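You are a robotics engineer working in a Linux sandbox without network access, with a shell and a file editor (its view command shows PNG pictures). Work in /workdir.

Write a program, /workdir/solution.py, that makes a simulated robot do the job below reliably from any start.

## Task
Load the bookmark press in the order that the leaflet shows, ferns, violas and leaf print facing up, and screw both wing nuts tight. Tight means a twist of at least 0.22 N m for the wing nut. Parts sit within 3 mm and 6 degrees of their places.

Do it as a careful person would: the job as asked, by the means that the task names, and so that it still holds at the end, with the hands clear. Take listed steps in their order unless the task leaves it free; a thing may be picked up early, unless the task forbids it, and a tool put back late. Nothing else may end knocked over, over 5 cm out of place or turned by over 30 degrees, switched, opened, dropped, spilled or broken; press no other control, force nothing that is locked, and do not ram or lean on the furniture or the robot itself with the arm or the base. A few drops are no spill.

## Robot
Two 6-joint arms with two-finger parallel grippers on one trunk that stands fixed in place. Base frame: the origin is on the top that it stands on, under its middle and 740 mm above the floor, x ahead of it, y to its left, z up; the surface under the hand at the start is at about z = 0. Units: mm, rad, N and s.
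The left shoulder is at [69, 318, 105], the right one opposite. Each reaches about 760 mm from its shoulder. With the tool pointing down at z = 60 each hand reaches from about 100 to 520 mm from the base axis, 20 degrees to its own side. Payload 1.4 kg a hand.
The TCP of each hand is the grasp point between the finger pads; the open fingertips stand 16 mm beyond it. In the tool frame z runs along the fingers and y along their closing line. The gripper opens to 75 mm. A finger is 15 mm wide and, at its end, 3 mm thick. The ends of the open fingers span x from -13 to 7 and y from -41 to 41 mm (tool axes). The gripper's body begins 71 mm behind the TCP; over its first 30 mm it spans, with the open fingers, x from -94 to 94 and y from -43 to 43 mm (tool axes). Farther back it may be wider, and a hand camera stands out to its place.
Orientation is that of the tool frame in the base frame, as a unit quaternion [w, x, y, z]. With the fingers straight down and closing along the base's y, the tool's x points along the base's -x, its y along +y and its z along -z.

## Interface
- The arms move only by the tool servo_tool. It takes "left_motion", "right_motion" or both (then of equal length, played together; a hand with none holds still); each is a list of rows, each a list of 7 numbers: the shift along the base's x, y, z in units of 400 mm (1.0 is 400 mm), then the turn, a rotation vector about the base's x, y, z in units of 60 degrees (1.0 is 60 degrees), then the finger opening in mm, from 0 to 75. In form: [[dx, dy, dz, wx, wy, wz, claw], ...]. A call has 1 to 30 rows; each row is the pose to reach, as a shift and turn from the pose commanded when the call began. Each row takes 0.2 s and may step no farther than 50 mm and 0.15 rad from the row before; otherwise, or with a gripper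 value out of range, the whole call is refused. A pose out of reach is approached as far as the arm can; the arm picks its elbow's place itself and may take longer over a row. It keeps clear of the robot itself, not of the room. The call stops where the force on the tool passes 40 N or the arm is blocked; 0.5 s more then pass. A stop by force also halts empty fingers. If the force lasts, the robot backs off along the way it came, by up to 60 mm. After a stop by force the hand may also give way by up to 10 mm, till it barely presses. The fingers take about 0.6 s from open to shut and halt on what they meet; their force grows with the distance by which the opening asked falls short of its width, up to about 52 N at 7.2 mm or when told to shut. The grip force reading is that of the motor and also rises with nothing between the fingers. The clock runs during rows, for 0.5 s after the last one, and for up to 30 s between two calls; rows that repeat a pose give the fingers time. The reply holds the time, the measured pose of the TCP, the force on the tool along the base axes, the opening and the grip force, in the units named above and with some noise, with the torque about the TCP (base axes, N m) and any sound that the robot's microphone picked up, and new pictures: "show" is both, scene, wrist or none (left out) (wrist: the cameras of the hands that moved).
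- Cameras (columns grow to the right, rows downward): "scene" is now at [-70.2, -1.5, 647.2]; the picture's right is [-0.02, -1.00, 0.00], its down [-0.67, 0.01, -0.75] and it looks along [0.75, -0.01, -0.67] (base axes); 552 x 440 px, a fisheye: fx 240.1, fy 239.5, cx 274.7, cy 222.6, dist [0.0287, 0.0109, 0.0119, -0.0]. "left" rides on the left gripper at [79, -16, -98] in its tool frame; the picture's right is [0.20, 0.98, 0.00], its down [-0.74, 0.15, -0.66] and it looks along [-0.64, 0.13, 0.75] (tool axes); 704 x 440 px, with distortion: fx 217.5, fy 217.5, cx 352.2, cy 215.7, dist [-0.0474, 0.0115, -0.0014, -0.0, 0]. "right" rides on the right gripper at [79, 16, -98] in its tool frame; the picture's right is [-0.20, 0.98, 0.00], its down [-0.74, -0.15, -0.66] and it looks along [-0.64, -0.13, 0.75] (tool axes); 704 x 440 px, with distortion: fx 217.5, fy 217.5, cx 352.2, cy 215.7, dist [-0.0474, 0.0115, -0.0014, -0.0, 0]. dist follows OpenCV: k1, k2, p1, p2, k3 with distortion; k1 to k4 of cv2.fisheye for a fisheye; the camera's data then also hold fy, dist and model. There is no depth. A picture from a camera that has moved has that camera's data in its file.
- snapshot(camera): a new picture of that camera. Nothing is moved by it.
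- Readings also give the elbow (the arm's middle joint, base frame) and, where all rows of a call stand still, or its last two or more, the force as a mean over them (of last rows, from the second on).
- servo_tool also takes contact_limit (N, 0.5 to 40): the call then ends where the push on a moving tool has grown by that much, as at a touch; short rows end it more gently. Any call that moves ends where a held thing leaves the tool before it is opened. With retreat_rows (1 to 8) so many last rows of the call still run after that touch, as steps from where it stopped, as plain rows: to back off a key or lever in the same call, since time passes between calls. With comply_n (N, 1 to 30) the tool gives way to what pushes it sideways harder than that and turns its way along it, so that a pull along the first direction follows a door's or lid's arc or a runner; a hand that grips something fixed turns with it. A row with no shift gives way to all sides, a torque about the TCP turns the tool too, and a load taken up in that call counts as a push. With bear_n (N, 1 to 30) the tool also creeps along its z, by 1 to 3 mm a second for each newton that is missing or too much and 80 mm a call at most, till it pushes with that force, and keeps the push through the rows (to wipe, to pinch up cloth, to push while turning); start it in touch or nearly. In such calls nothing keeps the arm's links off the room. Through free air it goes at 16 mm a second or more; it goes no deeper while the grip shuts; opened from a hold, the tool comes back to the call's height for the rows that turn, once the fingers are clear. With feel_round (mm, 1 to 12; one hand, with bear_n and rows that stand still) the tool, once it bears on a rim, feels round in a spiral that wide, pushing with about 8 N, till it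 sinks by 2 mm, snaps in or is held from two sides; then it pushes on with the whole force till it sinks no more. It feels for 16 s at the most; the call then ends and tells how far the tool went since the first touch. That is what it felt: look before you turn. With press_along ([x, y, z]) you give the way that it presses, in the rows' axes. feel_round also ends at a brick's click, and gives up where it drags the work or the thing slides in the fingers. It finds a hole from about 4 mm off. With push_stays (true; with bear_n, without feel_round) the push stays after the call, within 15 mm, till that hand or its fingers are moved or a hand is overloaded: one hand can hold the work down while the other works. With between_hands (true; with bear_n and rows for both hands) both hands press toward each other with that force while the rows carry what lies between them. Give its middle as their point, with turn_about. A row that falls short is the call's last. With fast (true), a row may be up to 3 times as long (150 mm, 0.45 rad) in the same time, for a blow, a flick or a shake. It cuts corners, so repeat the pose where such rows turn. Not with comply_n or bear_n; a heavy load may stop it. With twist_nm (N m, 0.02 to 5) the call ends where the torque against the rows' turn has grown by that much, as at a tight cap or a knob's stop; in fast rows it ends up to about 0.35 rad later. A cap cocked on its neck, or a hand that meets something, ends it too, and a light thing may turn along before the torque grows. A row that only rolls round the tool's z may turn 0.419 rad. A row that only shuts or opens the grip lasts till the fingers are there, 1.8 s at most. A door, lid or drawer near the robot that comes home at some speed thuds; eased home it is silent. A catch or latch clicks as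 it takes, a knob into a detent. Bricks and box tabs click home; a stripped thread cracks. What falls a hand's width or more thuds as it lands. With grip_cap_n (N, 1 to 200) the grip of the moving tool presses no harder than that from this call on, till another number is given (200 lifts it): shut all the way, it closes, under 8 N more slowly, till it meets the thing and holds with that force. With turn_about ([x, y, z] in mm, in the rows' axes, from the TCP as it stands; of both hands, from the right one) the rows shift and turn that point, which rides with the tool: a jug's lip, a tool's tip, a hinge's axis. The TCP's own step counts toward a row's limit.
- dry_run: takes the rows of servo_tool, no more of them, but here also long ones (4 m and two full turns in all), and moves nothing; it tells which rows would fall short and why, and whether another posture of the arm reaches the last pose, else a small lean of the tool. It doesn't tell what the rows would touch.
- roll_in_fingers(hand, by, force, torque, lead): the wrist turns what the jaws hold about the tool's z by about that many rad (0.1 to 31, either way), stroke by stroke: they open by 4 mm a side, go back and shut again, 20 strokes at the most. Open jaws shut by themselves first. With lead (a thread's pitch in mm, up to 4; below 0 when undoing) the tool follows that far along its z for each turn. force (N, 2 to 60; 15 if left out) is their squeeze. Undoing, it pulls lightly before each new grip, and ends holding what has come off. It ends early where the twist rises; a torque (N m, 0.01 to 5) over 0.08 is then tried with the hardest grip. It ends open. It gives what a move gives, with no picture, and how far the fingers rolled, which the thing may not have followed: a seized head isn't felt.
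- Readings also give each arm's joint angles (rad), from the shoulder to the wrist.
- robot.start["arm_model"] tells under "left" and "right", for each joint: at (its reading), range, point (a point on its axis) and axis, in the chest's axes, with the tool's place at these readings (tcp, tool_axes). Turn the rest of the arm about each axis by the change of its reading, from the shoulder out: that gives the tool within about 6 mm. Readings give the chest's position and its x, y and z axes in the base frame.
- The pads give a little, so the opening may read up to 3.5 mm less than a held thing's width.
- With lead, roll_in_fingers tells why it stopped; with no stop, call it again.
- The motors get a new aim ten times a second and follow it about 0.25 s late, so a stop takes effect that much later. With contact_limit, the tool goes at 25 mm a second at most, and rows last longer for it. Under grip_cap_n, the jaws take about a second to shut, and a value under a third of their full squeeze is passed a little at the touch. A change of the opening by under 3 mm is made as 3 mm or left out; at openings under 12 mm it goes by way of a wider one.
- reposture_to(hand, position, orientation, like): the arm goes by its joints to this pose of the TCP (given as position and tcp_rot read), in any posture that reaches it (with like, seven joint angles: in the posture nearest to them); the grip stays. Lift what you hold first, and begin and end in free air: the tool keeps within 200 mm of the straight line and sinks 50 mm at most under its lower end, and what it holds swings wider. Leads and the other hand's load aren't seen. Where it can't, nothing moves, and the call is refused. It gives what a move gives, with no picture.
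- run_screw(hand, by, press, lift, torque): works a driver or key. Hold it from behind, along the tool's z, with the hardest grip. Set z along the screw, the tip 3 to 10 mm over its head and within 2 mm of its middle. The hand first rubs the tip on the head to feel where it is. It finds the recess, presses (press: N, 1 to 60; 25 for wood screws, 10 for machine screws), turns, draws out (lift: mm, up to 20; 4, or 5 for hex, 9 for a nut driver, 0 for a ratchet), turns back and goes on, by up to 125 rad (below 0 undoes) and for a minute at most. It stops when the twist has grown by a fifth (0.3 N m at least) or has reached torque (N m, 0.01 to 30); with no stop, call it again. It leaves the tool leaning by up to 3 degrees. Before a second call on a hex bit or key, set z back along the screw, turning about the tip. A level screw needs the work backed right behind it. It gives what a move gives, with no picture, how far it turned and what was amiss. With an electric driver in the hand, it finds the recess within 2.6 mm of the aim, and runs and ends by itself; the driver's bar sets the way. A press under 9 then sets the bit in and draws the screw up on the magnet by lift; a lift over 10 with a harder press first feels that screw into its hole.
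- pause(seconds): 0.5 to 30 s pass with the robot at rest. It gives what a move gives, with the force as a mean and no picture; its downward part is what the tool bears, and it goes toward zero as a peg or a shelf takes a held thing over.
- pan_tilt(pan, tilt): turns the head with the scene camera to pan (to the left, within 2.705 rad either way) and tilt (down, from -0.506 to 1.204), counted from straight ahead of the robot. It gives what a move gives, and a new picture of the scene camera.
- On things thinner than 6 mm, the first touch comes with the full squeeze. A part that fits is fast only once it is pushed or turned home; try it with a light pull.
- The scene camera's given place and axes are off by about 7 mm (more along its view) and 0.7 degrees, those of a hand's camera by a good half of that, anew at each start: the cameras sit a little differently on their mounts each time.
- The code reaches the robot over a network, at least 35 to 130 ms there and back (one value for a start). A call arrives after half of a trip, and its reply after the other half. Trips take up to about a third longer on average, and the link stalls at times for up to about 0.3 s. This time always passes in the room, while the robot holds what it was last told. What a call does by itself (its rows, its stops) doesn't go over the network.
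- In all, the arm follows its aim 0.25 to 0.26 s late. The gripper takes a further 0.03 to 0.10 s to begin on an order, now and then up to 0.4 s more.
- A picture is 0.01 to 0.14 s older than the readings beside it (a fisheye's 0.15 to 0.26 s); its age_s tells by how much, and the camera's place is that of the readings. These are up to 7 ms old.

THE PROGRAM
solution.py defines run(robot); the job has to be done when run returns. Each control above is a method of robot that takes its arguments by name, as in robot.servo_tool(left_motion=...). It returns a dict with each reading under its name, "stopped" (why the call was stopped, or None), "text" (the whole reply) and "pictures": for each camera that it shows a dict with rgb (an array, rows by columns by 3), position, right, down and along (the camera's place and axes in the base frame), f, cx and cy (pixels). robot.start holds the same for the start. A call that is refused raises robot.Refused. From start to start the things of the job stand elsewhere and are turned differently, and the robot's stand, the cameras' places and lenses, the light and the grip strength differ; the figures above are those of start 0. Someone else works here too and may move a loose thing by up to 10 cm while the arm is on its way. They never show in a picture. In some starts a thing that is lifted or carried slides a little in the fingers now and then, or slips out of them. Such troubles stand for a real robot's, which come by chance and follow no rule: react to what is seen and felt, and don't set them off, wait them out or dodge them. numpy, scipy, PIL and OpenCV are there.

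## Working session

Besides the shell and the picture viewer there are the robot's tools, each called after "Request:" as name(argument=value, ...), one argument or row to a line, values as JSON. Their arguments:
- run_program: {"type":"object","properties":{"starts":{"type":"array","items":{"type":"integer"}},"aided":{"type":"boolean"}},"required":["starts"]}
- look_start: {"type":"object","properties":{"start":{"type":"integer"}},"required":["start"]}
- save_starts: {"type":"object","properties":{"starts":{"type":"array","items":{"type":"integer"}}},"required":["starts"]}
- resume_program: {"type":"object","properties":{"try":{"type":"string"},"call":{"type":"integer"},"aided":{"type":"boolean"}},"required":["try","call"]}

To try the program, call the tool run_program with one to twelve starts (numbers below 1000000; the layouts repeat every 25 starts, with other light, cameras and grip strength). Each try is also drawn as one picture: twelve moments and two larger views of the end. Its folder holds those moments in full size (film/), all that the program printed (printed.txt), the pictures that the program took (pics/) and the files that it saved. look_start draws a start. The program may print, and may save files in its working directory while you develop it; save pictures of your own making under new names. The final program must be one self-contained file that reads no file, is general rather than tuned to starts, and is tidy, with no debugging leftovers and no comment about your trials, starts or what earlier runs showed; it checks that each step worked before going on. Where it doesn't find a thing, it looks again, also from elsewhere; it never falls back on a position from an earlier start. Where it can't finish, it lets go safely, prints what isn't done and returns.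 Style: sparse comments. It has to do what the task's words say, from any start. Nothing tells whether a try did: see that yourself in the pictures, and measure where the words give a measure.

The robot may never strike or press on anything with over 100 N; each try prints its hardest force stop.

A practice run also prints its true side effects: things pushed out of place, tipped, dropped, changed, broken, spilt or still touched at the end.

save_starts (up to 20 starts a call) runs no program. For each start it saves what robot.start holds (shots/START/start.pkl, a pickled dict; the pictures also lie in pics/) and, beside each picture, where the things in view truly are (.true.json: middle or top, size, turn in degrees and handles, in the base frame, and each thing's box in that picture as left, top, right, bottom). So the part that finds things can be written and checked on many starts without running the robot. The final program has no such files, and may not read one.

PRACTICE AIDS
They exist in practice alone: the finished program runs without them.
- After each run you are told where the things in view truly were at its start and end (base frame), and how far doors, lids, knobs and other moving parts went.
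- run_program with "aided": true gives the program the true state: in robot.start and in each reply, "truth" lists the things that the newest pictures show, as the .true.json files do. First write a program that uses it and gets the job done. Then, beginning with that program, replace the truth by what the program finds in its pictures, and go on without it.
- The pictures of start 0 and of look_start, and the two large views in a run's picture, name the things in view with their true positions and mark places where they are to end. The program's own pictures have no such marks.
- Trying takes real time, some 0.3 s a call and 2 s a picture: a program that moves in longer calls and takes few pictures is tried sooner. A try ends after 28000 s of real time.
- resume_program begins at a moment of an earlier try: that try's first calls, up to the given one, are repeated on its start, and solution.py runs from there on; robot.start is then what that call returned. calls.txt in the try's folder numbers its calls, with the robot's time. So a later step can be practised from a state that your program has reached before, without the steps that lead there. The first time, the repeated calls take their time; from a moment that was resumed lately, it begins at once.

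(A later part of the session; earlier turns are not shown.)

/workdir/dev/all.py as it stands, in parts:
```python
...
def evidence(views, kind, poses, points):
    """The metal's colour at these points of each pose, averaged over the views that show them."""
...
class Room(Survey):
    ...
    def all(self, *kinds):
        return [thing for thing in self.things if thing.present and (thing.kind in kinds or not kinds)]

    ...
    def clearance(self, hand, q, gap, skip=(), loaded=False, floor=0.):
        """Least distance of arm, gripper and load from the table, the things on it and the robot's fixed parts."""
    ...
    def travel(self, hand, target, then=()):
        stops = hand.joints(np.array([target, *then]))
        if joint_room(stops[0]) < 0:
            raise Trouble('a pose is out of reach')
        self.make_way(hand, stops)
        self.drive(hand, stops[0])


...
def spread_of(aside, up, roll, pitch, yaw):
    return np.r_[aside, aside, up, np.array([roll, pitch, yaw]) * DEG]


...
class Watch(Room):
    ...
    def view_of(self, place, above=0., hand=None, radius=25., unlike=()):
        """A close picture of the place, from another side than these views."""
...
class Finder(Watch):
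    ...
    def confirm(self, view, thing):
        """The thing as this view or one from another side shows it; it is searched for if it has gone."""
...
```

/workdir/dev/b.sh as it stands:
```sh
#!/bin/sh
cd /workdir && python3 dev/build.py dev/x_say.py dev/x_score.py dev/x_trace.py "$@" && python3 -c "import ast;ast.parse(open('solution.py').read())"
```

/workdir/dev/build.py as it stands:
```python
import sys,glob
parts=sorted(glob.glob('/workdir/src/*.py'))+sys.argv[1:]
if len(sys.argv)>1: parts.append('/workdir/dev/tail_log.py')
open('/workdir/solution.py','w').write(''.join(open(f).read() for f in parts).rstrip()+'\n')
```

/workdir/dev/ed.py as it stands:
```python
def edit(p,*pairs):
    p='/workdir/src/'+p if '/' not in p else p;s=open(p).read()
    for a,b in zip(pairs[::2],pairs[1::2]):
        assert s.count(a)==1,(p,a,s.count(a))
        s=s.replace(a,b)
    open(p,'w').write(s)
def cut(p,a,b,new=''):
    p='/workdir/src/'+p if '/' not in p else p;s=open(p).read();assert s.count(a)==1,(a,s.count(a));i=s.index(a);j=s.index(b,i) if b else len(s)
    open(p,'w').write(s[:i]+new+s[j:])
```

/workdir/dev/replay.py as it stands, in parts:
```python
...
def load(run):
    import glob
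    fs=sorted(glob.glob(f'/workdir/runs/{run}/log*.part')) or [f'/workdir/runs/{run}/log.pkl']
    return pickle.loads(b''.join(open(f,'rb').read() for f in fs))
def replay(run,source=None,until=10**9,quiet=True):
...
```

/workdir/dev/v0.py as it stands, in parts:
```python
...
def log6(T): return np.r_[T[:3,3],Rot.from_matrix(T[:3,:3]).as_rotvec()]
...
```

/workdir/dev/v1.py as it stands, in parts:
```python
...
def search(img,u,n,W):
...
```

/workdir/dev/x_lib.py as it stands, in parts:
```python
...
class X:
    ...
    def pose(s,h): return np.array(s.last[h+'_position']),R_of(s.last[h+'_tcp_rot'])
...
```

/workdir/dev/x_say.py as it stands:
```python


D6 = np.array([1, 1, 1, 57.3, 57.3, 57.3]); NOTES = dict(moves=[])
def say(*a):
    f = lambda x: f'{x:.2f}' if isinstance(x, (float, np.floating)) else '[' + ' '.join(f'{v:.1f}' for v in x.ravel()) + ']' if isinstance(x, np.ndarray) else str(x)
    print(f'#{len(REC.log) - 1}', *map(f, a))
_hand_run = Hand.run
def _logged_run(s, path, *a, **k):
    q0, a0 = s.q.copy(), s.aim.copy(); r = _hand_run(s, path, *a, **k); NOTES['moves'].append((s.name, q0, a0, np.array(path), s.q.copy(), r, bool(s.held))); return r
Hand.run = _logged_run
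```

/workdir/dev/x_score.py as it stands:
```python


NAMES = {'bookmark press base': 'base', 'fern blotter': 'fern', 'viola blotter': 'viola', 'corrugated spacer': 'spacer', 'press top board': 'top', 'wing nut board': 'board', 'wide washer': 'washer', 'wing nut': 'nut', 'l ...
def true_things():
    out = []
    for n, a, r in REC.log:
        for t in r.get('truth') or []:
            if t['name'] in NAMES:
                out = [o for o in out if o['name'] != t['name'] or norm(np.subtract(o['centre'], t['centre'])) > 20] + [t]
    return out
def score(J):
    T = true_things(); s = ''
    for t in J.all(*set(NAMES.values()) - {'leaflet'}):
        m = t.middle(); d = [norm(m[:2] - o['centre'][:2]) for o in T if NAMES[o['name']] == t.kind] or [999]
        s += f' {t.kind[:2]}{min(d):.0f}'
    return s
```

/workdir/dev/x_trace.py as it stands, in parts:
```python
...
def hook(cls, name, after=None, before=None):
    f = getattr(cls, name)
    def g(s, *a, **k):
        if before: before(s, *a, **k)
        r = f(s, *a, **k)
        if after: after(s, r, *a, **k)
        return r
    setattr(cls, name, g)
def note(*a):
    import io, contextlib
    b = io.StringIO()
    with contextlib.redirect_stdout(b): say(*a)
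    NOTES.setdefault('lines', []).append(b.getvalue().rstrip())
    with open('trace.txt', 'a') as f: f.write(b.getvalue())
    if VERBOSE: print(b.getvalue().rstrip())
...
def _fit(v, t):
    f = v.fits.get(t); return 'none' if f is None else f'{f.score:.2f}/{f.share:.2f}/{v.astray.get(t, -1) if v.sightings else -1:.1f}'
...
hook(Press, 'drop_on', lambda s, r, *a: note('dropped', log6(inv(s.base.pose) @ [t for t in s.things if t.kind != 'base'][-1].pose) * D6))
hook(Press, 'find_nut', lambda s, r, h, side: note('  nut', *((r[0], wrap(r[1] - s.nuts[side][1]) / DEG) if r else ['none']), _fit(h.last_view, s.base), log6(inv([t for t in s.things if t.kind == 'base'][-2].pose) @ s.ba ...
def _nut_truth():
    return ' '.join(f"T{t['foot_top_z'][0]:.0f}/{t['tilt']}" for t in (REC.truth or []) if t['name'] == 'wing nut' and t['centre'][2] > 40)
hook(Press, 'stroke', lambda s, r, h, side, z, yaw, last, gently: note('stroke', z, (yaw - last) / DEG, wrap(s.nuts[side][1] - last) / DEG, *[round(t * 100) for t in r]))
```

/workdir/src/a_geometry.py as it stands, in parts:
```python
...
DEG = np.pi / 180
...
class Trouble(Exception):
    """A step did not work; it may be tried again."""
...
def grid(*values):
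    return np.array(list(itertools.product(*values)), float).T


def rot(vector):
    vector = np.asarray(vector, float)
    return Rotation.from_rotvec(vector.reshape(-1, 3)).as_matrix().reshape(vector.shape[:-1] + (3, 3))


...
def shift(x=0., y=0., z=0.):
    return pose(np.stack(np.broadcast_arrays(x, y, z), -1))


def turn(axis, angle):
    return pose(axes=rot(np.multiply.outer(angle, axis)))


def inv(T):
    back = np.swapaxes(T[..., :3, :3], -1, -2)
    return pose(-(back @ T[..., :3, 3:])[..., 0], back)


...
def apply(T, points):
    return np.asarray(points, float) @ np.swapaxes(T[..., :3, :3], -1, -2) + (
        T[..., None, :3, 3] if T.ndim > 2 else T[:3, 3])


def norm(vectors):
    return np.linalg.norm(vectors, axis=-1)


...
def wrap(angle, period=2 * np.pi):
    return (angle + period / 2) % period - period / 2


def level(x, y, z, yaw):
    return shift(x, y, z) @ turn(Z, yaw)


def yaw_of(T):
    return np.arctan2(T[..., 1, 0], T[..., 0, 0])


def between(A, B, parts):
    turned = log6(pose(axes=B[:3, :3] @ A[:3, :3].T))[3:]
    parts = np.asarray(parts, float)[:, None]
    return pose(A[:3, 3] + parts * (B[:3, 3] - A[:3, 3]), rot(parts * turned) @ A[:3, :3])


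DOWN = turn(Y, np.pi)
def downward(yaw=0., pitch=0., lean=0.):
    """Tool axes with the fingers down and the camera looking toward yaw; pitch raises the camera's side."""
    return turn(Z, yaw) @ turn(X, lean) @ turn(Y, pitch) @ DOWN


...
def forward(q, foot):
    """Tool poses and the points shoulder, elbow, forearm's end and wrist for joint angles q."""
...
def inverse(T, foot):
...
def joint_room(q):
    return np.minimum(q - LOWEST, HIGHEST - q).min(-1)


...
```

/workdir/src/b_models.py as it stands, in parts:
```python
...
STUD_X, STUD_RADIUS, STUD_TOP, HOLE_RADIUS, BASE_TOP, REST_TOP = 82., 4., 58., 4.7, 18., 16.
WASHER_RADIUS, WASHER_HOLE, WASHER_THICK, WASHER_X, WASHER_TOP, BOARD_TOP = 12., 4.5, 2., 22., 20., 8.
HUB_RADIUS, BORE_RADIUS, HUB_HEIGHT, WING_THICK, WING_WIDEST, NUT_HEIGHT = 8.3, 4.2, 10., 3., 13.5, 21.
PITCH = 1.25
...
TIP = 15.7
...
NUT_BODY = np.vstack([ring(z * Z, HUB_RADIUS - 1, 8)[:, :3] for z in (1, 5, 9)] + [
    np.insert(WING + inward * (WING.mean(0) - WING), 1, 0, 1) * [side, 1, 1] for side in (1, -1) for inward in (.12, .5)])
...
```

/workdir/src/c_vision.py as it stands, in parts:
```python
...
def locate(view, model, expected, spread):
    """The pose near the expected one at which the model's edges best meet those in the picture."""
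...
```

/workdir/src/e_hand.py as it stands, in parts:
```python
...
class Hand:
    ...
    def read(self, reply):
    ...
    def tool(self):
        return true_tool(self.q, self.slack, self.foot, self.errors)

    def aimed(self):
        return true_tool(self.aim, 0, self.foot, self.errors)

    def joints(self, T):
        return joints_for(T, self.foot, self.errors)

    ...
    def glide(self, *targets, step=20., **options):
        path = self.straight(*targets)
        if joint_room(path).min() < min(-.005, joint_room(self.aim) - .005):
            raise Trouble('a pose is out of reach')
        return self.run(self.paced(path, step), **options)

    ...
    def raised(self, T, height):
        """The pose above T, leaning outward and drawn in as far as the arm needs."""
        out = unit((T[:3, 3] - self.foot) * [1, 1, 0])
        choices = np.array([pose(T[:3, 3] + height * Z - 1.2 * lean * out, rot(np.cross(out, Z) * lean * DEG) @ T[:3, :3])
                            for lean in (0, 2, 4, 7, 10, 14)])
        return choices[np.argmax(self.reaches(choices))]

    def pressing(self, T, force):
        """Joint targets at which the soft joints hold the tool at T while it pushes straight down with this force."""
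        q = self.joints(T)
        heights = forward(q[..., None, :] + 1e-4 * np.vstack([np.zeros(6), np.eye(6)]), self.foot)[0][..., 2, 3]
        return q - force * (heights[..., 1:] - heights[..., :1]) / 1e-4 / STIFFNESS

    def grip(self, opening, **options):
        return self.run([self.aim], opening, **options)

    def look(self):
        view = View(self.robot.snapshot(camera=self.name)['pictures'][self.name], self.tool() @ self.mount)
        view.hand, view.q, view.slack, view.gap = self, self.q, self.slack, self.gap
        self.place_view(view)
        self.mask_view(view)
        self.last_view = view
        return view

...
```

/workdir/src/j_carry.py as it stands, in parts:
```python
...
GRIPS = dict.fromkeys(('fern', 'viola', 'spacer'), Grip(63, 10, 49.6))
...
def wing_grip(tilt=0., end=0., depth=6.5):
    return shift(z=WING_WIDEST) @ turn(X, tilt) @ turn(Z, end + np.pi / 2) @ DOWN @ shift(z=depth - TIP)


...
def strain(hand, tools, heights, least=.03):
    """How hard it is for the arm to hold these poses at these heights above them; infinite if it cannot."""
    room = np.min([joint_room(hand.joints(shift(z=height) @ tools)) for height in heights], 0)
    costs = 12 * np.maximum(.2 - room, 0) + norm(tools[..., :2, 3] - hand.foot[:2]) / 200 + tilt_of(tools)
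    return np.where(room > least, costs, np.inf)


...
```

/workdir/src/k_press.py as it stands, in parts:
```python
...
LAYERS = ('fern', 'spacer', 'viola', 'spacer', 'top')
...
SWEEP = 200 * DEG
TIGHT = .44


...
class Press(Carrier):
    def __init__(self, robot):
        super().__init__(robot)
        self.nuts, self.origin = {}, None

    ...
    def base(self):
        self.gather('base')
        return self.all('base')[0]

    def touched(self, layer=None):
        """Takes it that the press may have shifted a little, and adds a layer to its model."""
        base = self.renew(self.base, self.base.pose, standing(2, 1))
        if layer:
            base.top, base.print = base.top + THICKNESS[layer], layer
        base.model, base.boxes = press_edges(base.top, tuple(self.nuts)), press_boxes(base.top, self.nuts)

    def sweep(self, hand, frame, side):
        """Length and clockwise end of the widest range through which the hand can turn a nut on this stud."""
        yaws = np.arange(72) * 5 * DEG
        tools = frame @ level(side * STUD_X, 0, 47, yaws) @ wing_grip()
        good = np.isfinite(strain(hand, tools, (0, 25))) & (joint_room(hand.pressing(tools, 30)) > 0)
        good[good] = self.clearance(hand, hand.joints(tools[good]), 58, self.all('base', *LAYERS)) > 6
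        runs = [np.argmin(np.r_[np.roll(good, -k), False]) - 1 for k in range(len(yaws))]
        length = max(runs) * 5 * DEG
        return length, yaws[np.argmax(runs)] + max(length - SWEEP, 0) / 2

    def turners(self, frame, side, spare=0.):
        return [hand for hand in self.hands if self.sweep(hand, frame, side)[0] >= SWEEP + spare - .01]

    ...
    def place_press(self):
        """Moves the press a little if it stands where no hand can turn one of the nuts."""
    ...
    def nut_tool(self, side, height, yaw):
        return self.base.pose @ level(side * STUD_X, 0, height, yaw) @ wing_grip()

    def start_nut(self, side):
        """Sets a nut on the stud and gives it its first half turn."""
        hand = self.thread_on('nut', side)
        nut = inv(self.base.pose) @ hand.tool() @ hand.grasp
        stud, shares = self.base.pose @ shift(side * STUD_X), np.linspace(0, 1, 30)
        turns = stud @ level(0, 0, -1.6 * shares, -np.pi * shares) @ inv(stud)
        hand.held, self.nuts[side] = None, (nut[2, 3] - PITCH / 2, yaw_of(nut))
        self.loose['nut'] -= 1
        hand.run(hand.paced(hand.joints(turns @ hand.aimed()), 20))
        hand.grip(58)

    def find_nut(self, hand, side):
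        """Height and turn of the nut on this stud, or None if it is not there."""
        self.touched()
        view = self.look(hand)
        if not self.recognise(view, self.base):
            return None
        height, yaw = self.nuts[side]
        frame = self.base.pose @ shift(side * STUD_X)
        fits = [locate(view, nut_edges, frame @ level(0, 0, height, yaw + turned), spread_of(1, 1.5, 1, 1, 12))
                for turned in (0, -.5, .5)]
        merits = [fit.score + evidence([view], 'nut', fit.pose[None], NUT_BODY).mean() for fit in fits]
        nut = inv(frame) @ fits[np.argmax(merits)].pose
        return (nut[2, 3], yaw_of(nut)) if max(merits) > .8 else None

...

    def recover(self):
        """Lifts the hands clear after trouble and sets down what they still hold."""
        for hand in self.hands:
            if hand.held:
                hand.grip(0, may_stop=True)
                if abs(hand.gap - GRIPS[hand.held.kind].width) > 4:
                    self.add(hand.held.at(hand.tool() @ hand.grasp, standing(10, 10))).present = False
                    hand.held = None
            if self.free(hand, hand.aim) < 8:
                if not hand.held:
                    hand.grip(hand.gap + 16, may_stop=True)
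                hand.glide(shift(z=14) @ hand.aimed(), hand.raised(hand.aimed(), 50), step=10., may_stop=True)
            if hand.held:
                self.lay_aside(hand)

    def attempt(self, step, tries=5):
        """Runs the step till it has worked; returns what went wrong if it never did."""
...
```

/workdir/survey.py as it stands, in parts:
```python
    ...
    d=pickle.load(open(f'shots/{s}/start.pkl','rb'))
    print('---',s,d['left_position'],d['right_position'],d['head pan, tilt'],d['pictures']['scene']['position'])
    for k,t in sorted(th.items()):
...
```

```bash
cd /workdir && cat > /tmp/ed2.py <<'EOF'
exec(open('/workdir/dev/ed.py').read())
cut('k_press.py', "    def find_nut(self", "    def recover(self", '''    def find_nut(self, view, side, turns=(0, -.5, .5)):
        """Measures the height and turn of the nut on this stud; tells whether it is there."""
        (height, yaw), stud = self.nuts[side], self.stud(side)
        spread = spread_of(1 if self.base in view.sightings else 3, 1.5, 1, 1, 12)
        fits = [locate(view, nut_edges, stud @ level(0, 0, height, yaw + turned), spread) for turned in turns]
        merits = [fit.score + evidence([view], 'nut', fit.pose[None], NUT_BODY).mean() for fit in fits]
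        nut = inv(stud) @ fits[np.argmax(merits)].pose
        if max(merits) > .8:
            self.nuts[side] = nut[2, 3], yaw_of(nut)
        return max(merits) > .8

    def check_nut(self, side):
        """Finds the press anew, and forgets the nut on this stud if it is not there."""
        views = []
        for _ in range(3):
            views.append(self.view_of(apply(self.stud(side), STUD_TOP * Z), 50., unlike=views))
            self.confirm(views[-1], self.base)
            if self.find_nut(views[-1], side, np.arange(6) * 30 * DEG):
                return
        del self.nuts[side]
        self.loose['nut'] += 1
        self.touched()

    def straddle(self, hand, side, target):
        """Brings the open fingers to this pose about the nut."""
        stud, hand.opening = self.stud(side), STRADDLE
        begin, end = inv(stud) @ hand.aimed(), inv(stud) @ target
        if norm((end - begin)[:3, 3]) > 30:
            self.travel(hand, hand.raised(target, 30), [target])
            hand.glide(shift(z=22) @ target, target, step=10.)
        else:
            rolled = hand.aim[5] - hand.joints(target)[5]
            angle = rolled + wrap(yaw_of(end) - yaw_of(begin) - rolled)
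            shares = np.linspace(0, 1, int(abs(angle) / .13) + 3)[1:]
            hand.run(hand.joints(stud @ turn(Z, shares * angle) @ between(begin, turn(Z, -angle) @ end, shares)))

    def twist(self, hand, side):
        return (hand.torque + np.cross((hand.tool() - self.stud(side))[:3, 3] / 1000, hand.force))[2]

    def stroke(self, hand, side, tools, width, force, limit=None):
        """Grips the nut and turns it along these tool poses, bearing down so that the press stays put.

        With a limit it goes step by step and stops at that twist. Tells whether the nut has resisted.
        """
        begin = hand.tool()
        hand.grip(0, grip_cap_n=200)
        if abs(hand.gap - width) > 4:
            raise Trouble('the fingers missed the wings')
        path, twists = hand.pressing(tools, force), [0.]
        hand.run(np.linspace(hand.aim, path[0], 4)[1:], rest=0)
        if limit:
            for q in path[1:]:
                hand.run([q], rest=0)
                self.idle_twists.append(self.twist(hand, side))
                twists.append(self.idle_twists[-1] - np.median(self.idle_twists))
                resists = min(twists[-2:]) > limit or twists[-1] > limit + .1
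                if resists:
                    break
        else:
            resists = not hand.run(path[1:], may_stop=True, twist_nm=.18)
        moved = inv(begin) @ hand.tool()
        reached = tools[np.argmin(norm(log6(inv(tools[0] @ moved) @ tools)[:, 3:]))]
        hand.run(np.linspace(hand.aim, hand.joints(reached), 4)[1:], rest=0)
        hand.grip(STRADDLE)
        turned = wrap(yaw_of(moved) - 1) + 1
        self.nuts[side] = np.subtract(self.nuts[side], (turned * PITCH / (2 * np.pi), turned))
        return resists

    def run_down(self, hand, side):
        """Turns the nut by the tips of its wings till it begins to bear."""
        for _ in range(24):
            last = self.sweep(hand, self.base.pose, side)[1]
            for looked in (False, True):
                height, yaw = self.nuts[side]
                yaw = last + .2 + (yaw - last - .2) % np.pi
                self.straddle(hand, side, self.nut_tool(side, height, yaw))
                if not looked:
                    self.watch_nut(hand, side)
            near = height < self.base.top + WASHER_THICK + 1.3
            yaws = np.linspace(yaw, last, int((yaw - last) / (.1 if near else .12)) + 2)
            tools = self.nut_tool(side, height - (yaw - yaws) * PITCH / (2 * np.pi), yaws)
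            if self.stroke(hand, side, tools, GRIPS['nut'].width, *((22, BEARING) if near else (16,))):
                return
        raise Trouble('the nut does not run down')

    def watch_nut(self, hand, side):
        self.touched()
        if not self.find_nut(self.look(hand), side):
            raise Trouble('the nut is not on its stud')

    def tighten(self, hand, side):
        """Twists the nut by the faces of one wing, which cannot slip; the inner wing steadies the press best."""
        self.watch_nut(hand, side)
        height, yaw = self.nuts[side]
        if height > self.base.top + WASHER_THICK + 1.5:
            return False
        wing, end = grid((0, np.pi), (0, np.pi))[..., None]
        tools = (self.stud(side) @ level(0, 0, height, yaw + wing - np.arange(24) * 2 * DEG)
                 @ level(12.5, 0, HUB_HEIGHT + 2, end) @ DOWN @ shift(z=-TIP))
        steps = np.cumprod(self.workable(hand, tools, 36), 1).sum(1)
        best = np.argmax(np.minimum(steps, 14) - 3 * side * np.cos(yaw + wing[:, 0] - .3))
        if steps[best] < 4:
            raise Trouble('the wings are out of reach')
        self.straddle(hand, side, tools[best, 0])
        return self.stroke(hand, side, tools[best, :steps[best]], WING_THICK - 1, 36, TIGHT)

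    def screw(self, side):
        if side in self.nuts:
            self.check_nut(side)
        self.place_press()
        if side not in self.nuts:
            self.start_nut(side)
        hand = max(self.hands, key=lambda hand: min(self.sweep(hand, self.base.pose, side)[0], SWEEP - .2)
                   - norm((hand.tool() - self.stud(side))[:3, 3]) / 1e4)
        for _ in range(6):
            self.run_down(hand, side)
            if self.tighten(hand, side) or self.tighten(hand, side):
                hand.glide(shift(z=24) @ hand.aimed(), hand.raised(hand.aimed(), 45))
                return
        raise Trouble('the nut does not get tight')

''')
edit('k_press.py',
"TIGHT = .44\n", "STRADDLE = 58.\nBEARING, TIGHT = .08, .28\n",
"self.nuts, self.origin = {}, None", "self.nuts, self.origin, self.idle_twists = {}, None, []",
"""        good = np.isfinite(strain(hand, tools, (0, 25))) & (joint_room(hand.pressing(tools, 30)) > 0)
        good[good] = self.clearance(hand, hand.joints(tools[good]), 58, self.all('base', *LAYERS)) > 6
""", """        good = self.workable(hand, tools, 30)
""",
"    def sweep(self", '''    def stud(self, side):
        return self.base.pose @ shift(side * STUD_X)

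    def workable(self, hand, tools, force):
        """At which of these poses over the press the hand can bear down with this force."""
        good = np.isfinite(strain(hand, tools, (0, 25))) & (joint_room(hand.pressing(tools, force)) > 0)
        good[good] = self.clearance(hand, hand.joints(tools[good]), STRADDLE, self.all('base', *LAYERS)) > 6
        return good

    def sweep(self''',
"return self.base.pose @ level(side * STUD_X, 0, height, yaw) @ wing_grip()", "return self.stud(side) @ level(0, 0, height, yaw) @ wing_grip()",
"stud, shares = self.base.pose @ shift(side * STUD_X), np", "stud, shares = self.stud(side), np",
"        self.loose['nut'] -= 1\n        hand.run", "        self.loose['nut'], self.idle_twists = self.loose['nut'] - 1, []\n        hand.run")
cut('/workdir/dev/x_trace.py', "hook(Press, 'find_nut'", "def _nut_truth", """hook(Press, 'find_nut', lambda s, r, v, side, *a: note('  nut', r, s.nuts[side][0], wrap(s.nuts[side][1] - s._was[1]) / DEG, _fit(v, s.base), log6(inv([t for t in s.things if t.kind == 'base'][-2].pose) @ s.base.pose)[[0, 1, 5]] * D6[[0, 1, 5]], _nut_truth()), lambda s, v, side, *a: setattr(s, '_was', s.nuts[side]))
""")
cut('/workdir/dev/x_trace.py', "hook(Press, 'stroke'", None, """def _st0(s, *a): s._n = len(s.idle_twists); s._l = len(REC.log)
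def _st1(s, r, h, side, tools, width, force, limit=None):
    F = max(x[2][h.name + '_ft_force'][2] for x in REC.log[s._l:])
    (loud if limit == TIGHT else note)('stroke', r, len(tools), 'gap', REC.log[s._l][2][h.name + '_finger_gap'], 'F', F, *[round(t * 100) for t in s.idle_twists[s._n:]])
hook(Press, 'stroke', _st1, _st0)
""")
edit('/workdir/dev/x_trace.py', """f"T{t['foot_top_z'][0]:.0f}/{t['tilt']}" for t in (REC.truth or []) if t['name'] == 'wing nut' and t['centre'][2] > 40""",
 """f"T{t['foot_top_z'][0]:.0f}/{t['tilt']}/{t['yaw']:.0f}" for t in (REC.truth or []) if t['name'] == 'wing nut' and t['centre'][2] > 40 or 'base' in t['name']""")
EOF
python3 /tmp/ed2.py
cat > dev/e12.py <<'EOF'

def run(robot):
    global TIGHT, VERBOSE
    P = Press(robot)
    for step in (P.take_stock, P.place_press): print(P.attempt(step))
    side = 1
    P.start_nut(side)
    globals()['WASHER_THICK'] = 30.
    hand = P.turners(P.base.pose, side, -10 * DEG)[0]
    P.run_down(hand, side)
    VERBOSE = True
    for TIGHT in (.28, .28, .38, .48, .58, .58):
        P.tighten(hand, side)
    P.watch_nut(hand, side)
EOF
dev/b.sh dev/e12.py
```

```text
(no output)
```

Request:
run_program(
  starts=[2],
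  aided=true,
)

```text
start 2: the program crashed; ended at 219 s after 113 calls; force stops 0; side effects: yd wing is still touched; picture: runs/026_start2/film.png
truly, at the start (base frame, mm): bookmark press base middle [189.0, -216.0, 29.0], turned 103.0 degrees; fern blotter middle [245.0, 45.0, 18.0], turned 3.0 degrees; corrugated spacer middle [305.0, -417.0, 18.0], turned 32.0 degrees; viola blotter middle [248.0, -34.0, 18.0], turned 3.0 degrees; corrugated spacer middle [241.0, 125.0, 18.0], turned 3.0 degrees; press top board middle [348.0, -485.0, 22.0], turned 32.0 degrees; wide washer middle [316.0, -207.0, 19.0], turned -74.0 degrees; wide washer middle [328.0, -249.0, 19.0], turned -74.0 degrees; wing nut middle [447.0, -134.0, 9.0], turned -113.0 degrees; wing nut middle [459.0, -214.0, 9.0], turned -142.0 degrees; wing nut board middle [322.0, -228.0, 10.0], turned -74.0 degrees; press board rest middle [326.0, -451.0, 8.0], turned -58.0 degrees; leaflet middle [613.0, -171.0, 133.0], turned -90.0 degrees; yard pothos middle [687.0, 405.0, 87.0], turned -95.0 degrees; blotter rest middle [245.0, 45.0, 8.0], turned -87.0 degrees
truly, at the end (base frame, mm): bookmark press base middle [205.0, -207.0, 29.0], turned 107.0 degrees; fern blotter middle [245.0, 45.0, 18.0], turned 3.0 degrees; corrugated spacer middle [305.0, -417.0, 18.0], turned 32.0 degrees; viola blotter middle [248.0, -34.0, 18.0], turned 3.0 degrees; corrugated spacer middle [241.0, 125.0, 18.0], turned 3.0 degrees; press top board middle [348.0, -485.0, 22.0], turned 32.0 degrees; wing nut middle [447.0, -134.0, 9.0], turned -113.0 degrees; wing nut middle [195.0, -379.0, 51.0], turned 143.0 degrees; press board rest middle [326.0, -451.0, 8.0], turned -58.0 degrees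; wing nut board middle [322.0, -228.0, 10.0], turned -74.0 degrees; blotter rest middle [245.0, 45.0, 8.0], turned -87.0 degrees; yard pothos middle [687.0, 405.0, 87.0], turned -95.0 degrees
None
#62 moved press [6.1 -16.9 0.3 0.1 -0.2 4.0]
#81 moved press [6.0 -17.8 0.3 0.0 -0.2 3.5]
#100 moved press [5.2 -17.2 0.3 0.1 -0.1 4.1]
#100 TROUBLE the press cannot be brought within reach place_press/attempt/run/run/<module>
None
#113 TROUBLE the right arm was stopped: out of reach run/_logged_run/drive/travel/set_down
cpu 77 MB 394
Traceback (most recent call last):
  File "solution.py", line 2282, in run
    try: _run(rec)
         ~~~~^^^^^
  File "solution.py", line 2252, in run
    P.start_nut(side)
    ~~~~~~~~~~~^^^^^^
  File "solution.py", line 1982, in start_nut
    hand = self.thread_on('nut', side)
  File "solution.py", line 2194, in g
    r = f(s, *a, **k)
  File "solution.py", line 1936, in thread_on
    hand = self.fetch(kind, goals)
  File "solution.py", line 1807, in fetch
    self.lay_aside(detours[0].hand, detours[0].goal)
    ~~~~~~~~~~~~~~^^^^^^^^^^^^^^^^^^^^^^^^^^^^^^^^^^
  File "solution.py", line 1748, in lay_aside
    return self.set_down(hand, plan.goal)
           ~~~~~~~~~~~~~^^^^^^^^^^^^^^^^^
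  File "solution.py", line 2194, in g
    r = f(s, *a, **k)
  File "solution.py", line 1732, in set_down
    self.travel(hand, hand.raised(goal @ inv(hand.grasp), 45), [goal @ inv(hand.grasp)])
    ~~~~~~~~~~~^^^^^^^^^^^^^^^^^^^^^^^^^^^^^^^^^^^^^^^^^^^^^^^^^^^^^^^^^^^^^^^^^^^^^^^^^
  File "solution.py", line 1180, in travel
    self.drive(hand, stops[0])
    ~~~~~~~~~~^^^^^^^^^^^^^^^^
  File "solution.py", line 1157, in drive
    hand.run(hand.paced(np.linspace(hand.aim, stop, 30), 22 if hand.held else 32))
    ~~~~~~~~^^^^^^^^^^^^^^^^^^^^^^^^^^^^^^^^^^^^^^^^^^^^^^^^^^^^^^^^^^^^^^^^^^^^^^
  File "solution.py", line 2169, in _logged_run
    q0, a0 = s.q.copy(), s.aim.copy(); r = _hand_run(s, path, *a, **k); NOTES['moves'].append((s.name, q0, a0, np.array(path), s.q.copy(), r, bool(s.held))); return r
                                           ~~~~~~~~~^^^^^^^^^^^^^^^^^^
  File "solution.py", line 804, in run
    raise Trouble(f"the {self.name} arm was stopped: {reply['stopped'] or 'out of reach'}")
<run_path>.Trouble: the right arm was stopped: out of reach
```

```bash
cd /workdir/dev && cat > t18.py <<'EOF'
from replay import *
G,F=replay('026_start2');globals().update(G)
print(log[113][2]['text'][:400])
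h=F['drive']['hand'];print(F['drive']['stop'],F['drive']['goal'],h.q,NOTES['moves'][-1][4]);print(np.array(F['_logged_run']['path']))
print(log[113][2]['right_joint angles'], log[113][2]['right_position'])
P=F['drive']['self']
for side in(1,-1):
    yaws=np.arange(72)*5*DEG;tools=P.base.pose @ level(side * STUD_X, 0, 47, yaws) @ wing_grip()
    print(P.sweep(h,P.base.pose,side)[0]/DEG)
    print(' '.join('%d'%(100*x) for x in np.minimum(joint_room(h.joints(tools)),joint_room(h.joints(shift(z=25)@tools)))))
    print(' '.join('%d'%x for x in P.clearance(h,h.joints(tools),58,P.all('base',*LAYERS))))
EOF
python3 t18.py; tail -22 ../runs/026_start2/trace.txt
```

```text
ended: Trouble('the right arm was stopped: out of reach')
time: 218.7
left_position: [291.3, 238.6, 199.6]
left_tcp_rot: [0.173, 0.129, 0.976, -0.023]
left_ft_force: [0.3, -1.6, 0.3]
left_wrist_torque: [-0.01, 0.02, -0.01]
left_finger_gap: 75.0
left_grasp_force: 0.0
left_joint angles: [0.258, -0.234, 0.0, 1.728, 1.299, 1.569, -0.003]
left_elbow: [20.0, 310.9, 362.1]
right_position: [190.6, -372.6, 62.5]
right_tcp_rot: [-0.103, 0.907, 0.316, 0.259]
right_
[-1.64 -0.3   2.67  1.16  0.88  1.02] [-1.64 -0.3   2.67  1.16  0.88  1.02] [-1.35 -0.26  2.52  1.17  1.08  1.04] [-0.41 -0.13  2.02  1.22  1.72  1.12]
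[[-0.51 -0.15  2.08  1.22  1.65  1.1 ]
 [-0.61 -0.16  2.13  1.21  1.58  1.1 ]
 [-0.71 -0.18  2.18  1.21  1.51  1.09]
 [-0.81 -0.19  2.24  1.2   1.45  1.08]
 [-0.9  -0.2   2.28  1.2   1.38  1.07]
 [-0.99 -0.21  2.33  1.19  1.32  1.07]
 [-1.09 -0.23  2.38  1.19  1.26  1.06]
 [-1.18 -0.24  2.43  1.19  1.2   1.05]
 [-1.27 -0.25  2.48  1.18  1.13  1.04]
 [-1.36 -0.26  2.52  1.18  1.07  1.04]
 [-1.44 -0.27  2.57  1.17  1.01  1.03]
 [-1.53 -0.28  2.62  1.17  0.95  1.02]
 [-1.6  -0.29  2.65  1.16  0.91  1.02]
 [-1.64 -0.3   2.67  1.16  0.88  1.02]]
[-1.354, -0.258, 0.0, 2.522, 1.175, 1.08, 1.04] [190.6, -372.6, 62.5]
250.00000000000003
-35 -45 -55 -66 -77 -88 -99 -110 -95 -84 -73 -62 -52 -41 -31 -20 -10 0 8 18 27 28 29 29 29 30 30 30 31 31 31 31 31 31 32 32 32 32 32 32 32 32 32 32 32 32 32 32 32 32 32 32 32 32 31 31 31 31 31 31 30 30 30 30 29 29 22 13 4 -5 -15 -25
43 38 34 32 31 32 35 39 38 38 39 35 32 31 31 33 37 42 48 54 54 54 54 54 54 54 54 54 54 54 54 54 54 54 54 54 51 44 38 32 28 25 23 24 26 27 24 23 24 27 31 37 43 50 54 54 54 54 54 54 54 54 54 54 54 54 54 54 54 54 54 49
250.00000000000003
-75 -64 -52 -41 -30 -19 -9 0 10 20 22 22 23 24 24 25 26 26 27 27 27 28 28 28 29 29 29 29 30 30 30 30 30 30 30 30 30 30 30 30 29 29 29 29 29 28 28 28 27 27 26 26 25 25 24 23 23 21 12 2 -7 -17 -27 -38 -49 -60 -71 -82 -94 -106 -98 -87
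6 7 8 11 13 16 19 22 26 31 35 39 43 47 51 54 54 54 54 50 43 36 29 23 18 14 11 9 7 6 6 6 7 7 6 6 6 7 9 11 13 17 21 25 30 36 42 49 54 54 54 50 47 42 38 34 30 26 22 19 15 12 9 7 5 3 2 2 2 3 3 4
#74   held 0.56 [-0.1 -0.0 0.1 -0.1 0.1 0.0] 49.80 [-0.4 0.4 -2.6]
#78   creep 0.93 0.01
#81   see base True 0.54/0.94/1.5  
#81 set down base [0.1 0.0 57.3] [-1.1 -0.1 -0.1]
#81 moved press [6.0 -17.8 0.3 0.0 -0.2 3.5]
#81 pick base right 1.80 [205.5 -208.3 22.5] 0.13 -> [205.4 -209.4 0.3] 0.00
#83   see base True 0.52/0.93/1.3  
#88   creep 0.90 1.19
#91   held 0.57 [0.1 0.1 0.1 0.2 0.1 0.1] 49.80 [0.1 -0.1 -2.2]
#91 picked True 49.80
#93   held 0.58 [0.0 0.0 -0.2 0.1 -0.1 -0.0] 49.80 [1.1 1.1 -0.6]
#97   creep 0.15 -0.10
#100   see base True 0.54/0.93/1.3  
#100 set down base [0.0 0.0 57.3] [-0.3 0.2 -0.1]
#100 moved press [5.2 -17.2 0.3 0.1 -0.1 4.1]
#100 TROUBLE the press cannot be brought within reach place_press/attempt/run/run/<module>
#100 pick nut right 6.39 [460.6 -218.5 8.6] 39.03 -> [192.1 -385.4 1.1] 44.33
#103   see nut True 0.53/1.00/0.6  0.75
#108   creep 1.08 0.60
#111   held 0.52 [-2.1 0.4 0.0 0.3 1.7 0.5] 37.50 [0.7 0.1 -0.8]
#111 picked True 37.50
#113 TROUBLE the right arm was stopped: out of reach run/_logged_run/drive/travel/set_down
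```

```bash
cd /workdir/dev && cat > t18.py <<'EOF'
from replay import *
log,notes=load('026_start2')
print([l for l in log[113][2]['text'].split('\n') if not l.startswith(('left','chest','head'))])
import glob
for d in sorted(glob.glob('../runs/*')):
    try: log,notes=load(d.split('/')[-1])
    except Exception as e: continue
    for i,(n,a,r) in enumerate(log):
        for l in r.get('text','').split('\n'):
            if 'reach' in l and n=='servo_tool': h='left' if 'left_motion' in a else 'right';print(d[8:],i,l[:230],r[h+'_joint angles'],r[h+'_position'])
EOF
python3 t18.py | cut -c1-700 | tail -20
```

```text
['time: 218.7', 'right_position: [190.6, -372.6, 62.5]', 'right_tcp_rot: [-0.103, 0.907, 0.316, 0.259]', 'right_ft_force: [-0.2, -0.5, -0.7]', 'right_wrist_torque: [-0.01, 0.01, 0.02]', 'right_finger_gap: 37.5', 'right_grasp_force: 15.2', 'right_joint angles: [-1.354, -0.258, 0.0, 2.522, 1.175, 1.08, 1.04]', 'right_elbow: [50.0, -254.0, 360.0]', "right hand out of reach, approached as far as the arm can: row 11 (row 11: the arm would meet the robot's body; short by 1.0 mm and 0.122 rad)", "right joints allow a turn about the tool's z of: [0.349, -1.396]"]
026_start2 113 right hand out of reach, approached as far as the arm can: row 11 (row 11: the arm would meet the robot's body; short by 1.0 mm and 0.122 rad) [-1.354, -0.258, 0.0, 2.522, 1.175, 1.08, 1.04] [190.6, -372.6, 62.5]
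```

```bash
cd /workdir && cat > dev/e14.py <<'EOF'

def run(robot):
    P = Press(robot); rng = np.random.default_rng(1); out = []; t0 = time.time()
    for h in P.hands[::-1]:
        n = 0
        while n < (700 if h.name == 'right' else 300):
            if rng.random() < .7: r, a = rng.uniform(60, 260), rng.uniform(-1.7, 1.7); p = h.foot * [1, 1, 0] + [r * np.cos(a), r * np.sin(a), rng.uniform(15, 170)]
            else: p = np.array([rng.uniform(40, 200), rng.uniform(-200, 200), rng.uniform(15, 170)])
            b = rng.uniform(0, 6.3)
            T = pose(p, rot(np.array([np.cos(b), np.sin(b), 0]) * rng.choice([0, rng.uniform(0, .9)]))) @ downward(rng.uniform(-np.pi, np.pi))
            q = inverse(T, h.foot)
            if joint_room(q) < .03: continue
            P.extent[:] = 5000
            c = P.clearance(h, q, 75, floor=-100)
            if not -45 < c < 35: continue
            n += 1
            d = h.q - q; d = d * min(1, .35 / norm(d[:4]))
            path = np.vstack([np.linspace(h.q, q + d, 9)[1:], np.linspace(q + d, q, 19)[1:]])
            begin, poses = forward(h.q, h.foot)[0], forward(path, h.foot)[0]
            turns = log6(pose(axes=poses[:, :3, :3] @ begin[:3, :3].T))[:, 3:]
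            rows = np.c_[(poses[:, :3, 3] - begin[:3, 3]) / 400, turns / (60 * DEG), [75] * len(poses)]
            try: txt = REC._r.dry_run(**{h.name + '_motion': rows.tolist()})['text']
            except robot.Refused as e: txt = 'REFUSED ' + str(e)
            out.append((h.name, h.foot, path, txt))
    pickle.dump(out, open('dry.pkl', 'wb')); print(time.time() - t0)
    for o in out[:4]: print(o[3][:500])
EOF
dev/b.sh dev/e14.py
```

```text
(no output)
```

Request:
run_program(
  starts=[2],
  aided=true,
)

```text
start 2: the program ran to its end; ended at 93 s after 1000 calls; force stops 0; side effects: none; picture: runs/027_start2/film.png
truly, at the start (base frame, mm): bookmark press base middle [189.0, -216.0, 29.0], turned 103.0 degrees; fern blotter middle [245.0, 45.0, 18.0], turned 3.0 degrees; corrugated spacer middle [305.0, -417.0, 18.0], turned 32.0 degrees; viola blotter middle [248.0, -34.0, 18.0], turned 3.0 degrees; corrugated spacer middle [241.0, 125.0, 18.0], turned 3.0 degrees; press top board middle [348.0, -485.0, 22.0], turned 32.0 degrees; wide washer middle [316.0, -207.0, 19.0], turned -74.0 degrees; wide washer middle [328.0, -249.0, 19.0], turned -74.0 degrees; wing nut middle [447.0, -134.0, 9.0], turned -113.0 degrees; wing nut middle [459.0, -214.0, 9.0], turned -142.0 degrees; wing nut board middle [322.0, -228.0, 10.0], turned -74.0 degrees; press board rest middle [326.0, -451.0, 8.0], turned -58.0 degrees; leaflet middle [613.0, -171.0, 133.0], turned -90.0 degrees; yard pothos middle [687.0, 405.0, 87.0], turned -95.0 degrees; blotter rest middle [245.0, 45.0, 8.0], turned -87.0 degrees
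truly, at the end (base frame, mm): bookmark press base middle [189.0, -216.0, 29.0], turned 103.0 degrees; fern blotter middle [245.0, 45.0, 18.0], turned 3.0 degrees; corrugated spacer middle [305.0, -417.0, 18.0], turned 32.0 degrees; viola blotter middle [248.0, -34.0, 18.0], turned 3.0 degrees; corrugated spacer middle [241.0, 125.0, 18.0], turned 3.0 degrees; press top board middle [348.0, -485.0, 22.0], turned 32.0 degrees; wide washer middle [316.0, -207.0, 19.0], turned -74.0 degrees; wide washer middle [328.0, -249.0, 19.0], turned -74.0 degrees; wing nut middle [447.0, -134.0, 9.0], turned -113.0 degrees; wing nut middle [459.0, -214.0, 9.0], turned -142.0 degrees; wing nut board middle [322.0, -228.0, 10.0], turned -74.0 degrees; press board rest middle [326.0, -451.0, 8.0], turned -58.0 degrees; leaflet middle [613.0, -171.0, 133.0], turned -90.0 degrees; yard pothos middle [687.0, 405.0, 87.0], turned -95.0 degrees; blotter rest middle [245.0, 45.0, 8.0], turned -87.0 degrees
171.5703899860382
every row is in reach
every row is in reach
every row is in reach
right hand would fall short: row 15, 16, 17, 18, 19, 20, 21, 22, 23, 24, 25, 26 (row 15: the arm would meet the robot's body; short by 5.0 mm and 0.017 rad; no clear posture reaches the last pose from here; it does with the tool turned by [-0.262, -0.017, -0.035] rad about the base axes)
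cpu 6 MB 101
```

```bash
cd /workdir/dev && cat lib.py | head -30; cat > t19.py <<'EOF'
from lib import *
import re,collections
out=pickle.load(open('../runs/027_start2/dry.pkl','rb'))
C=collections.Counter();good=[];bad=[]
for name,foot,path,txt in out:
    m=re.search(r'\(row (\d+): ([^;]*);',txt)
    if not m: C[txt[:30]]+=1; good+=[(name,foot,q) for q in path[[-1,-8]]] if 'every' in txt else [];continue
    C[m[2]]+=1;k=int(m[1])-1
    if k>8: bad.append((name,foot,path[k],m[2]));good.append((name,foot,path[k-1]))
print(C)
pickle.dump((good,bad),open('self.pkl','wb'))
class R: pass
r=R();r.start=pickle.load(open(f'../shots/2/start.pkl','rb'));P=Press(r);P.extent[:]=5000
H={h.name:h for h in P.hands}
cb=np.array([P.clearance(H[b[0]],b[2],75,floor=-100) for b in bad]);cg=np.array([P.clearance(H[b[0]],b[2],75,floor=-100) for b in good])
print(np.percentile(cb,[0,10,50,90,97,100]),np.percentile(cg,[0,3,10,50,90,100]))
for k in np.argsort(-cb)[:25]:
    n,f,q,why=bad[k];T,L=forward(q,f);print(n,why[-14:],cb[k].round(),q.round(2),(T[:3,3]-f*[1,1,0]).round(),T[:3,3].round())
EOF
python3 t19.py
```

```text
import glob,pickle,sys,time,json
exec(compile(''.join(open(f).read() for f in sorted(glob.glob('/workdir/src/*.py'))),'/workdir/dev/all.py','exec'))
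open('/workdir/dev/all.py','w').write(''.join(open(f).read() for f in sorted(glob.glob('/workdir/src/*.py'))))
np.set_printoptions(precision=2,suppress=True,linewidth=170)
D6=np.array([1,1,1,57.3,57.3,57.3])
def load(run):
    log,notes=pickle.load(open(f'/workdir/runs/{run}/log.pkl','rb'))
    for n,a,r in log:
        for p in r['pictures'].values(): p['rgb']=cv2.imdecode(p['rgb'],1)
    return log,notes
class Fake:
    def __init__(s,log): s.start=log[0][2]
def cal(n):
    d=pickle.load(open(f'/workdir/dev/cal{n}.pkl','rb'));vs=[]
    for x in d['views']:
        v=View(x['lens'],x['camera']);v.tool=x['tool'];v.open=(x['open']>.5).astype(np.uint8);vs.append(v)
    return d['truth'],d['things'],vs
def zoom(v,T,size,px=300,lines=(),gain=None):
    "virtual pinhole camera aimed at T's origin, covering size mm"
    c=v.camera[:3,3];z=unit(T[:3,3]-c);d=norm(T[:3,3]-c);x=unit(np.cross(z,Z)) if abs(z[2])<.99 else X;y=np.cross(z,x)
    g=(np.arange(px)-px/2+.5)*size/px;P=T[:3,3]+g[None,:,None]*x+g[:,None,None]*y
    w=v.project(np.eye(4),P.reshape(-1,3)).reshape(px,px,2).astype(np.float32)
    im=cv2.remap(v.rgb(0),w,None,cv2.INTER_CUBIC);im=(im*(gain or 235/np.percentile(im,99.5))).clip(0,255).astype(np.uint8)[...,::-1].copy()
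    for L in lines:
        p=apply(T,L)-c;uv=np.c_[p@x,p@y]/(p@z)[:,None]*d*px/size+px/2-.5
        if len(L)>30:
            for q in uv: cv2.circle(im,tuple(q.round().astype(int)),1,(0,255,0),-1)
        else: cv2.polylines(im,[(uv*16).astype(np.int32)],False,(0,255,0),1,cv2.LINE_AA,4)
    return im
def sheet(ims,cols,out='/workdir/a.png'):
Counter({'every row is in reach': 623, "the arm would meet the robot's body": 337, 'joint 6 at its end (1 is at the shoulder)': 26, 'the arm would meet the other arm': 8, 'joint 4 at its end (1 is at the shoulder)': 3, 'joint 4, 6 at its end (1 is at the shoulder)': 3})
[-52.08 -23.01  -7.71  17.49  37.22  48.11] [-53.03 -30.51 -16.    12.47  40.32  77.43]
right  the shoulder) 48.0 [ 1.32  0.49  1.6   1.    1.58 -1.85] [143. 388.  28.] [203.  88.  28.]
right  the shoulder) 41.0 [ 1.44 -0.43  2.38  1.19  1.57 -1.72] [ 65. 158.  69.] [ 124. -142.   69.]
right  the other arm 40.0 [ 1.36  0.94  0.75  1.45  1.57 -0.55] [116. 431.  50.] [175. 130.  50.]
right e robot's body 40.0 [-1.76 -0.55  2.58  0.88  1.55  1.12] [  11. -168.   36.] [  71. -468.   36.]
left  the other arm 39.0 [-1.36  1.01  0.72  1.41  1.57 -0.35] [  82. -446.   26.] [ 142. -146.   26.]
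left e robot's body 39.0 [ 1.64 -0.43  2.45  1.12  1.57 -1.52] [ 33. 157.  53.] [ 92. 457.  53.]
left e robot's body 38.0 [-1.57 -0.45  2.39  1.2   1.57  1.58] [  44. -155.   69.] [104. 145.  69.]
left  the other arm 38.0 [-1.36  0.99  0.78  1.38  1.57 -0.72] [  67. -456.   23.] [ 127. -156.   23.]
left  the other arm 38.0 [-1.37  0.92  0.76  1.47  1.57  1.8 ] [ 138. -472.   58.] [ 197. -172.   58.]
right e robot's body 38.0 [ 1.19 -0.34  2.44  1.04  1.57  1.05] [ 20. 154.  41.] [  80. -146.   41.]
left  the shoulder) 37.0 [-1.32 -0.01  1.76  1.37  1.35  1.83] [ 147. -258.  160.] [206.  42. 160.]
right e robot's body 37.0 [ 1.43 -0.65  2.77  0.65  1.95 -1.5 ] [126. 158.  39.] [ 185. -142.   39.]
right  the shoulder) 35.0 [ 1.47 -0.46  2.38  1.22  1.57 -1.7 ] [ 60. 153.  73.] [ 119. -147.   73.]
right  the shoulder) 34.0 [ 1.32 -0.17  2.05  1.35  1.56 -1.87] [ 95. 203. 107.] [155. -97. 107.]
right e robot's body 30.0 [-1.41 -0.37  2.45  1.17  1.54 -1.8 ] [ -13. -157.   44.] [  47. -457.   44.]
right  the shoulder) 30.0 [ 1.34 -0.1   1.87  1.37  1.57 -1.82] [100. 240. 136.] [160. -61. 136.]
right e robot's body 29.0 [ 0.92 -0.33  2.54  0.97  1.41  1.22] [ 34. 157.  27.] [  94. -143.   27.]
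right  the shoulder) 29.0 [ 1.4   0.73  1.04  1.38  1.57 -1.8 ] [122. 442.  75.] [182. 142.  75.]
right  the shoulder) 28.0 [ 1.39 -0.2   2.15  1.25  1.73 -1.75] [106. 197.  98.] [ 165. -103.   98.]
right  the other arm 28.0 [1.4  0.84 1.02 1.13 2.02 0.39] [134. 447.  33.] [194. 147.  33.]
left e robot's body 27.0 [ 1.15 -0.41  2.4   1.16  1.57  1.03] [ 23. 142.  63.] [ 83. 442.  63.]
right e robot's body 26.0 [1.41 0.8  1.07 1.28 1.57 1.63] [ 30. 464.  34.] [ 90. 164.  34.]
right e robot's body 26.0 [ 1.01 -0.36  2.53  1.01  1.4   1.4 ] [ 18. 162.  34.] [  78. -138.   34.]
left e robot's body 26.0 [ 1.57 -0.46  2.4   1.2   1.57 -1.24] [ 42. 138.  68.] [102. 437.  68.]
right  the shoulder) 23.0 [ 1.38  0.08  2.08  0.98  1.57 -1.8 ] [ 97. 275.  41.] [157. -25.  41.]
```

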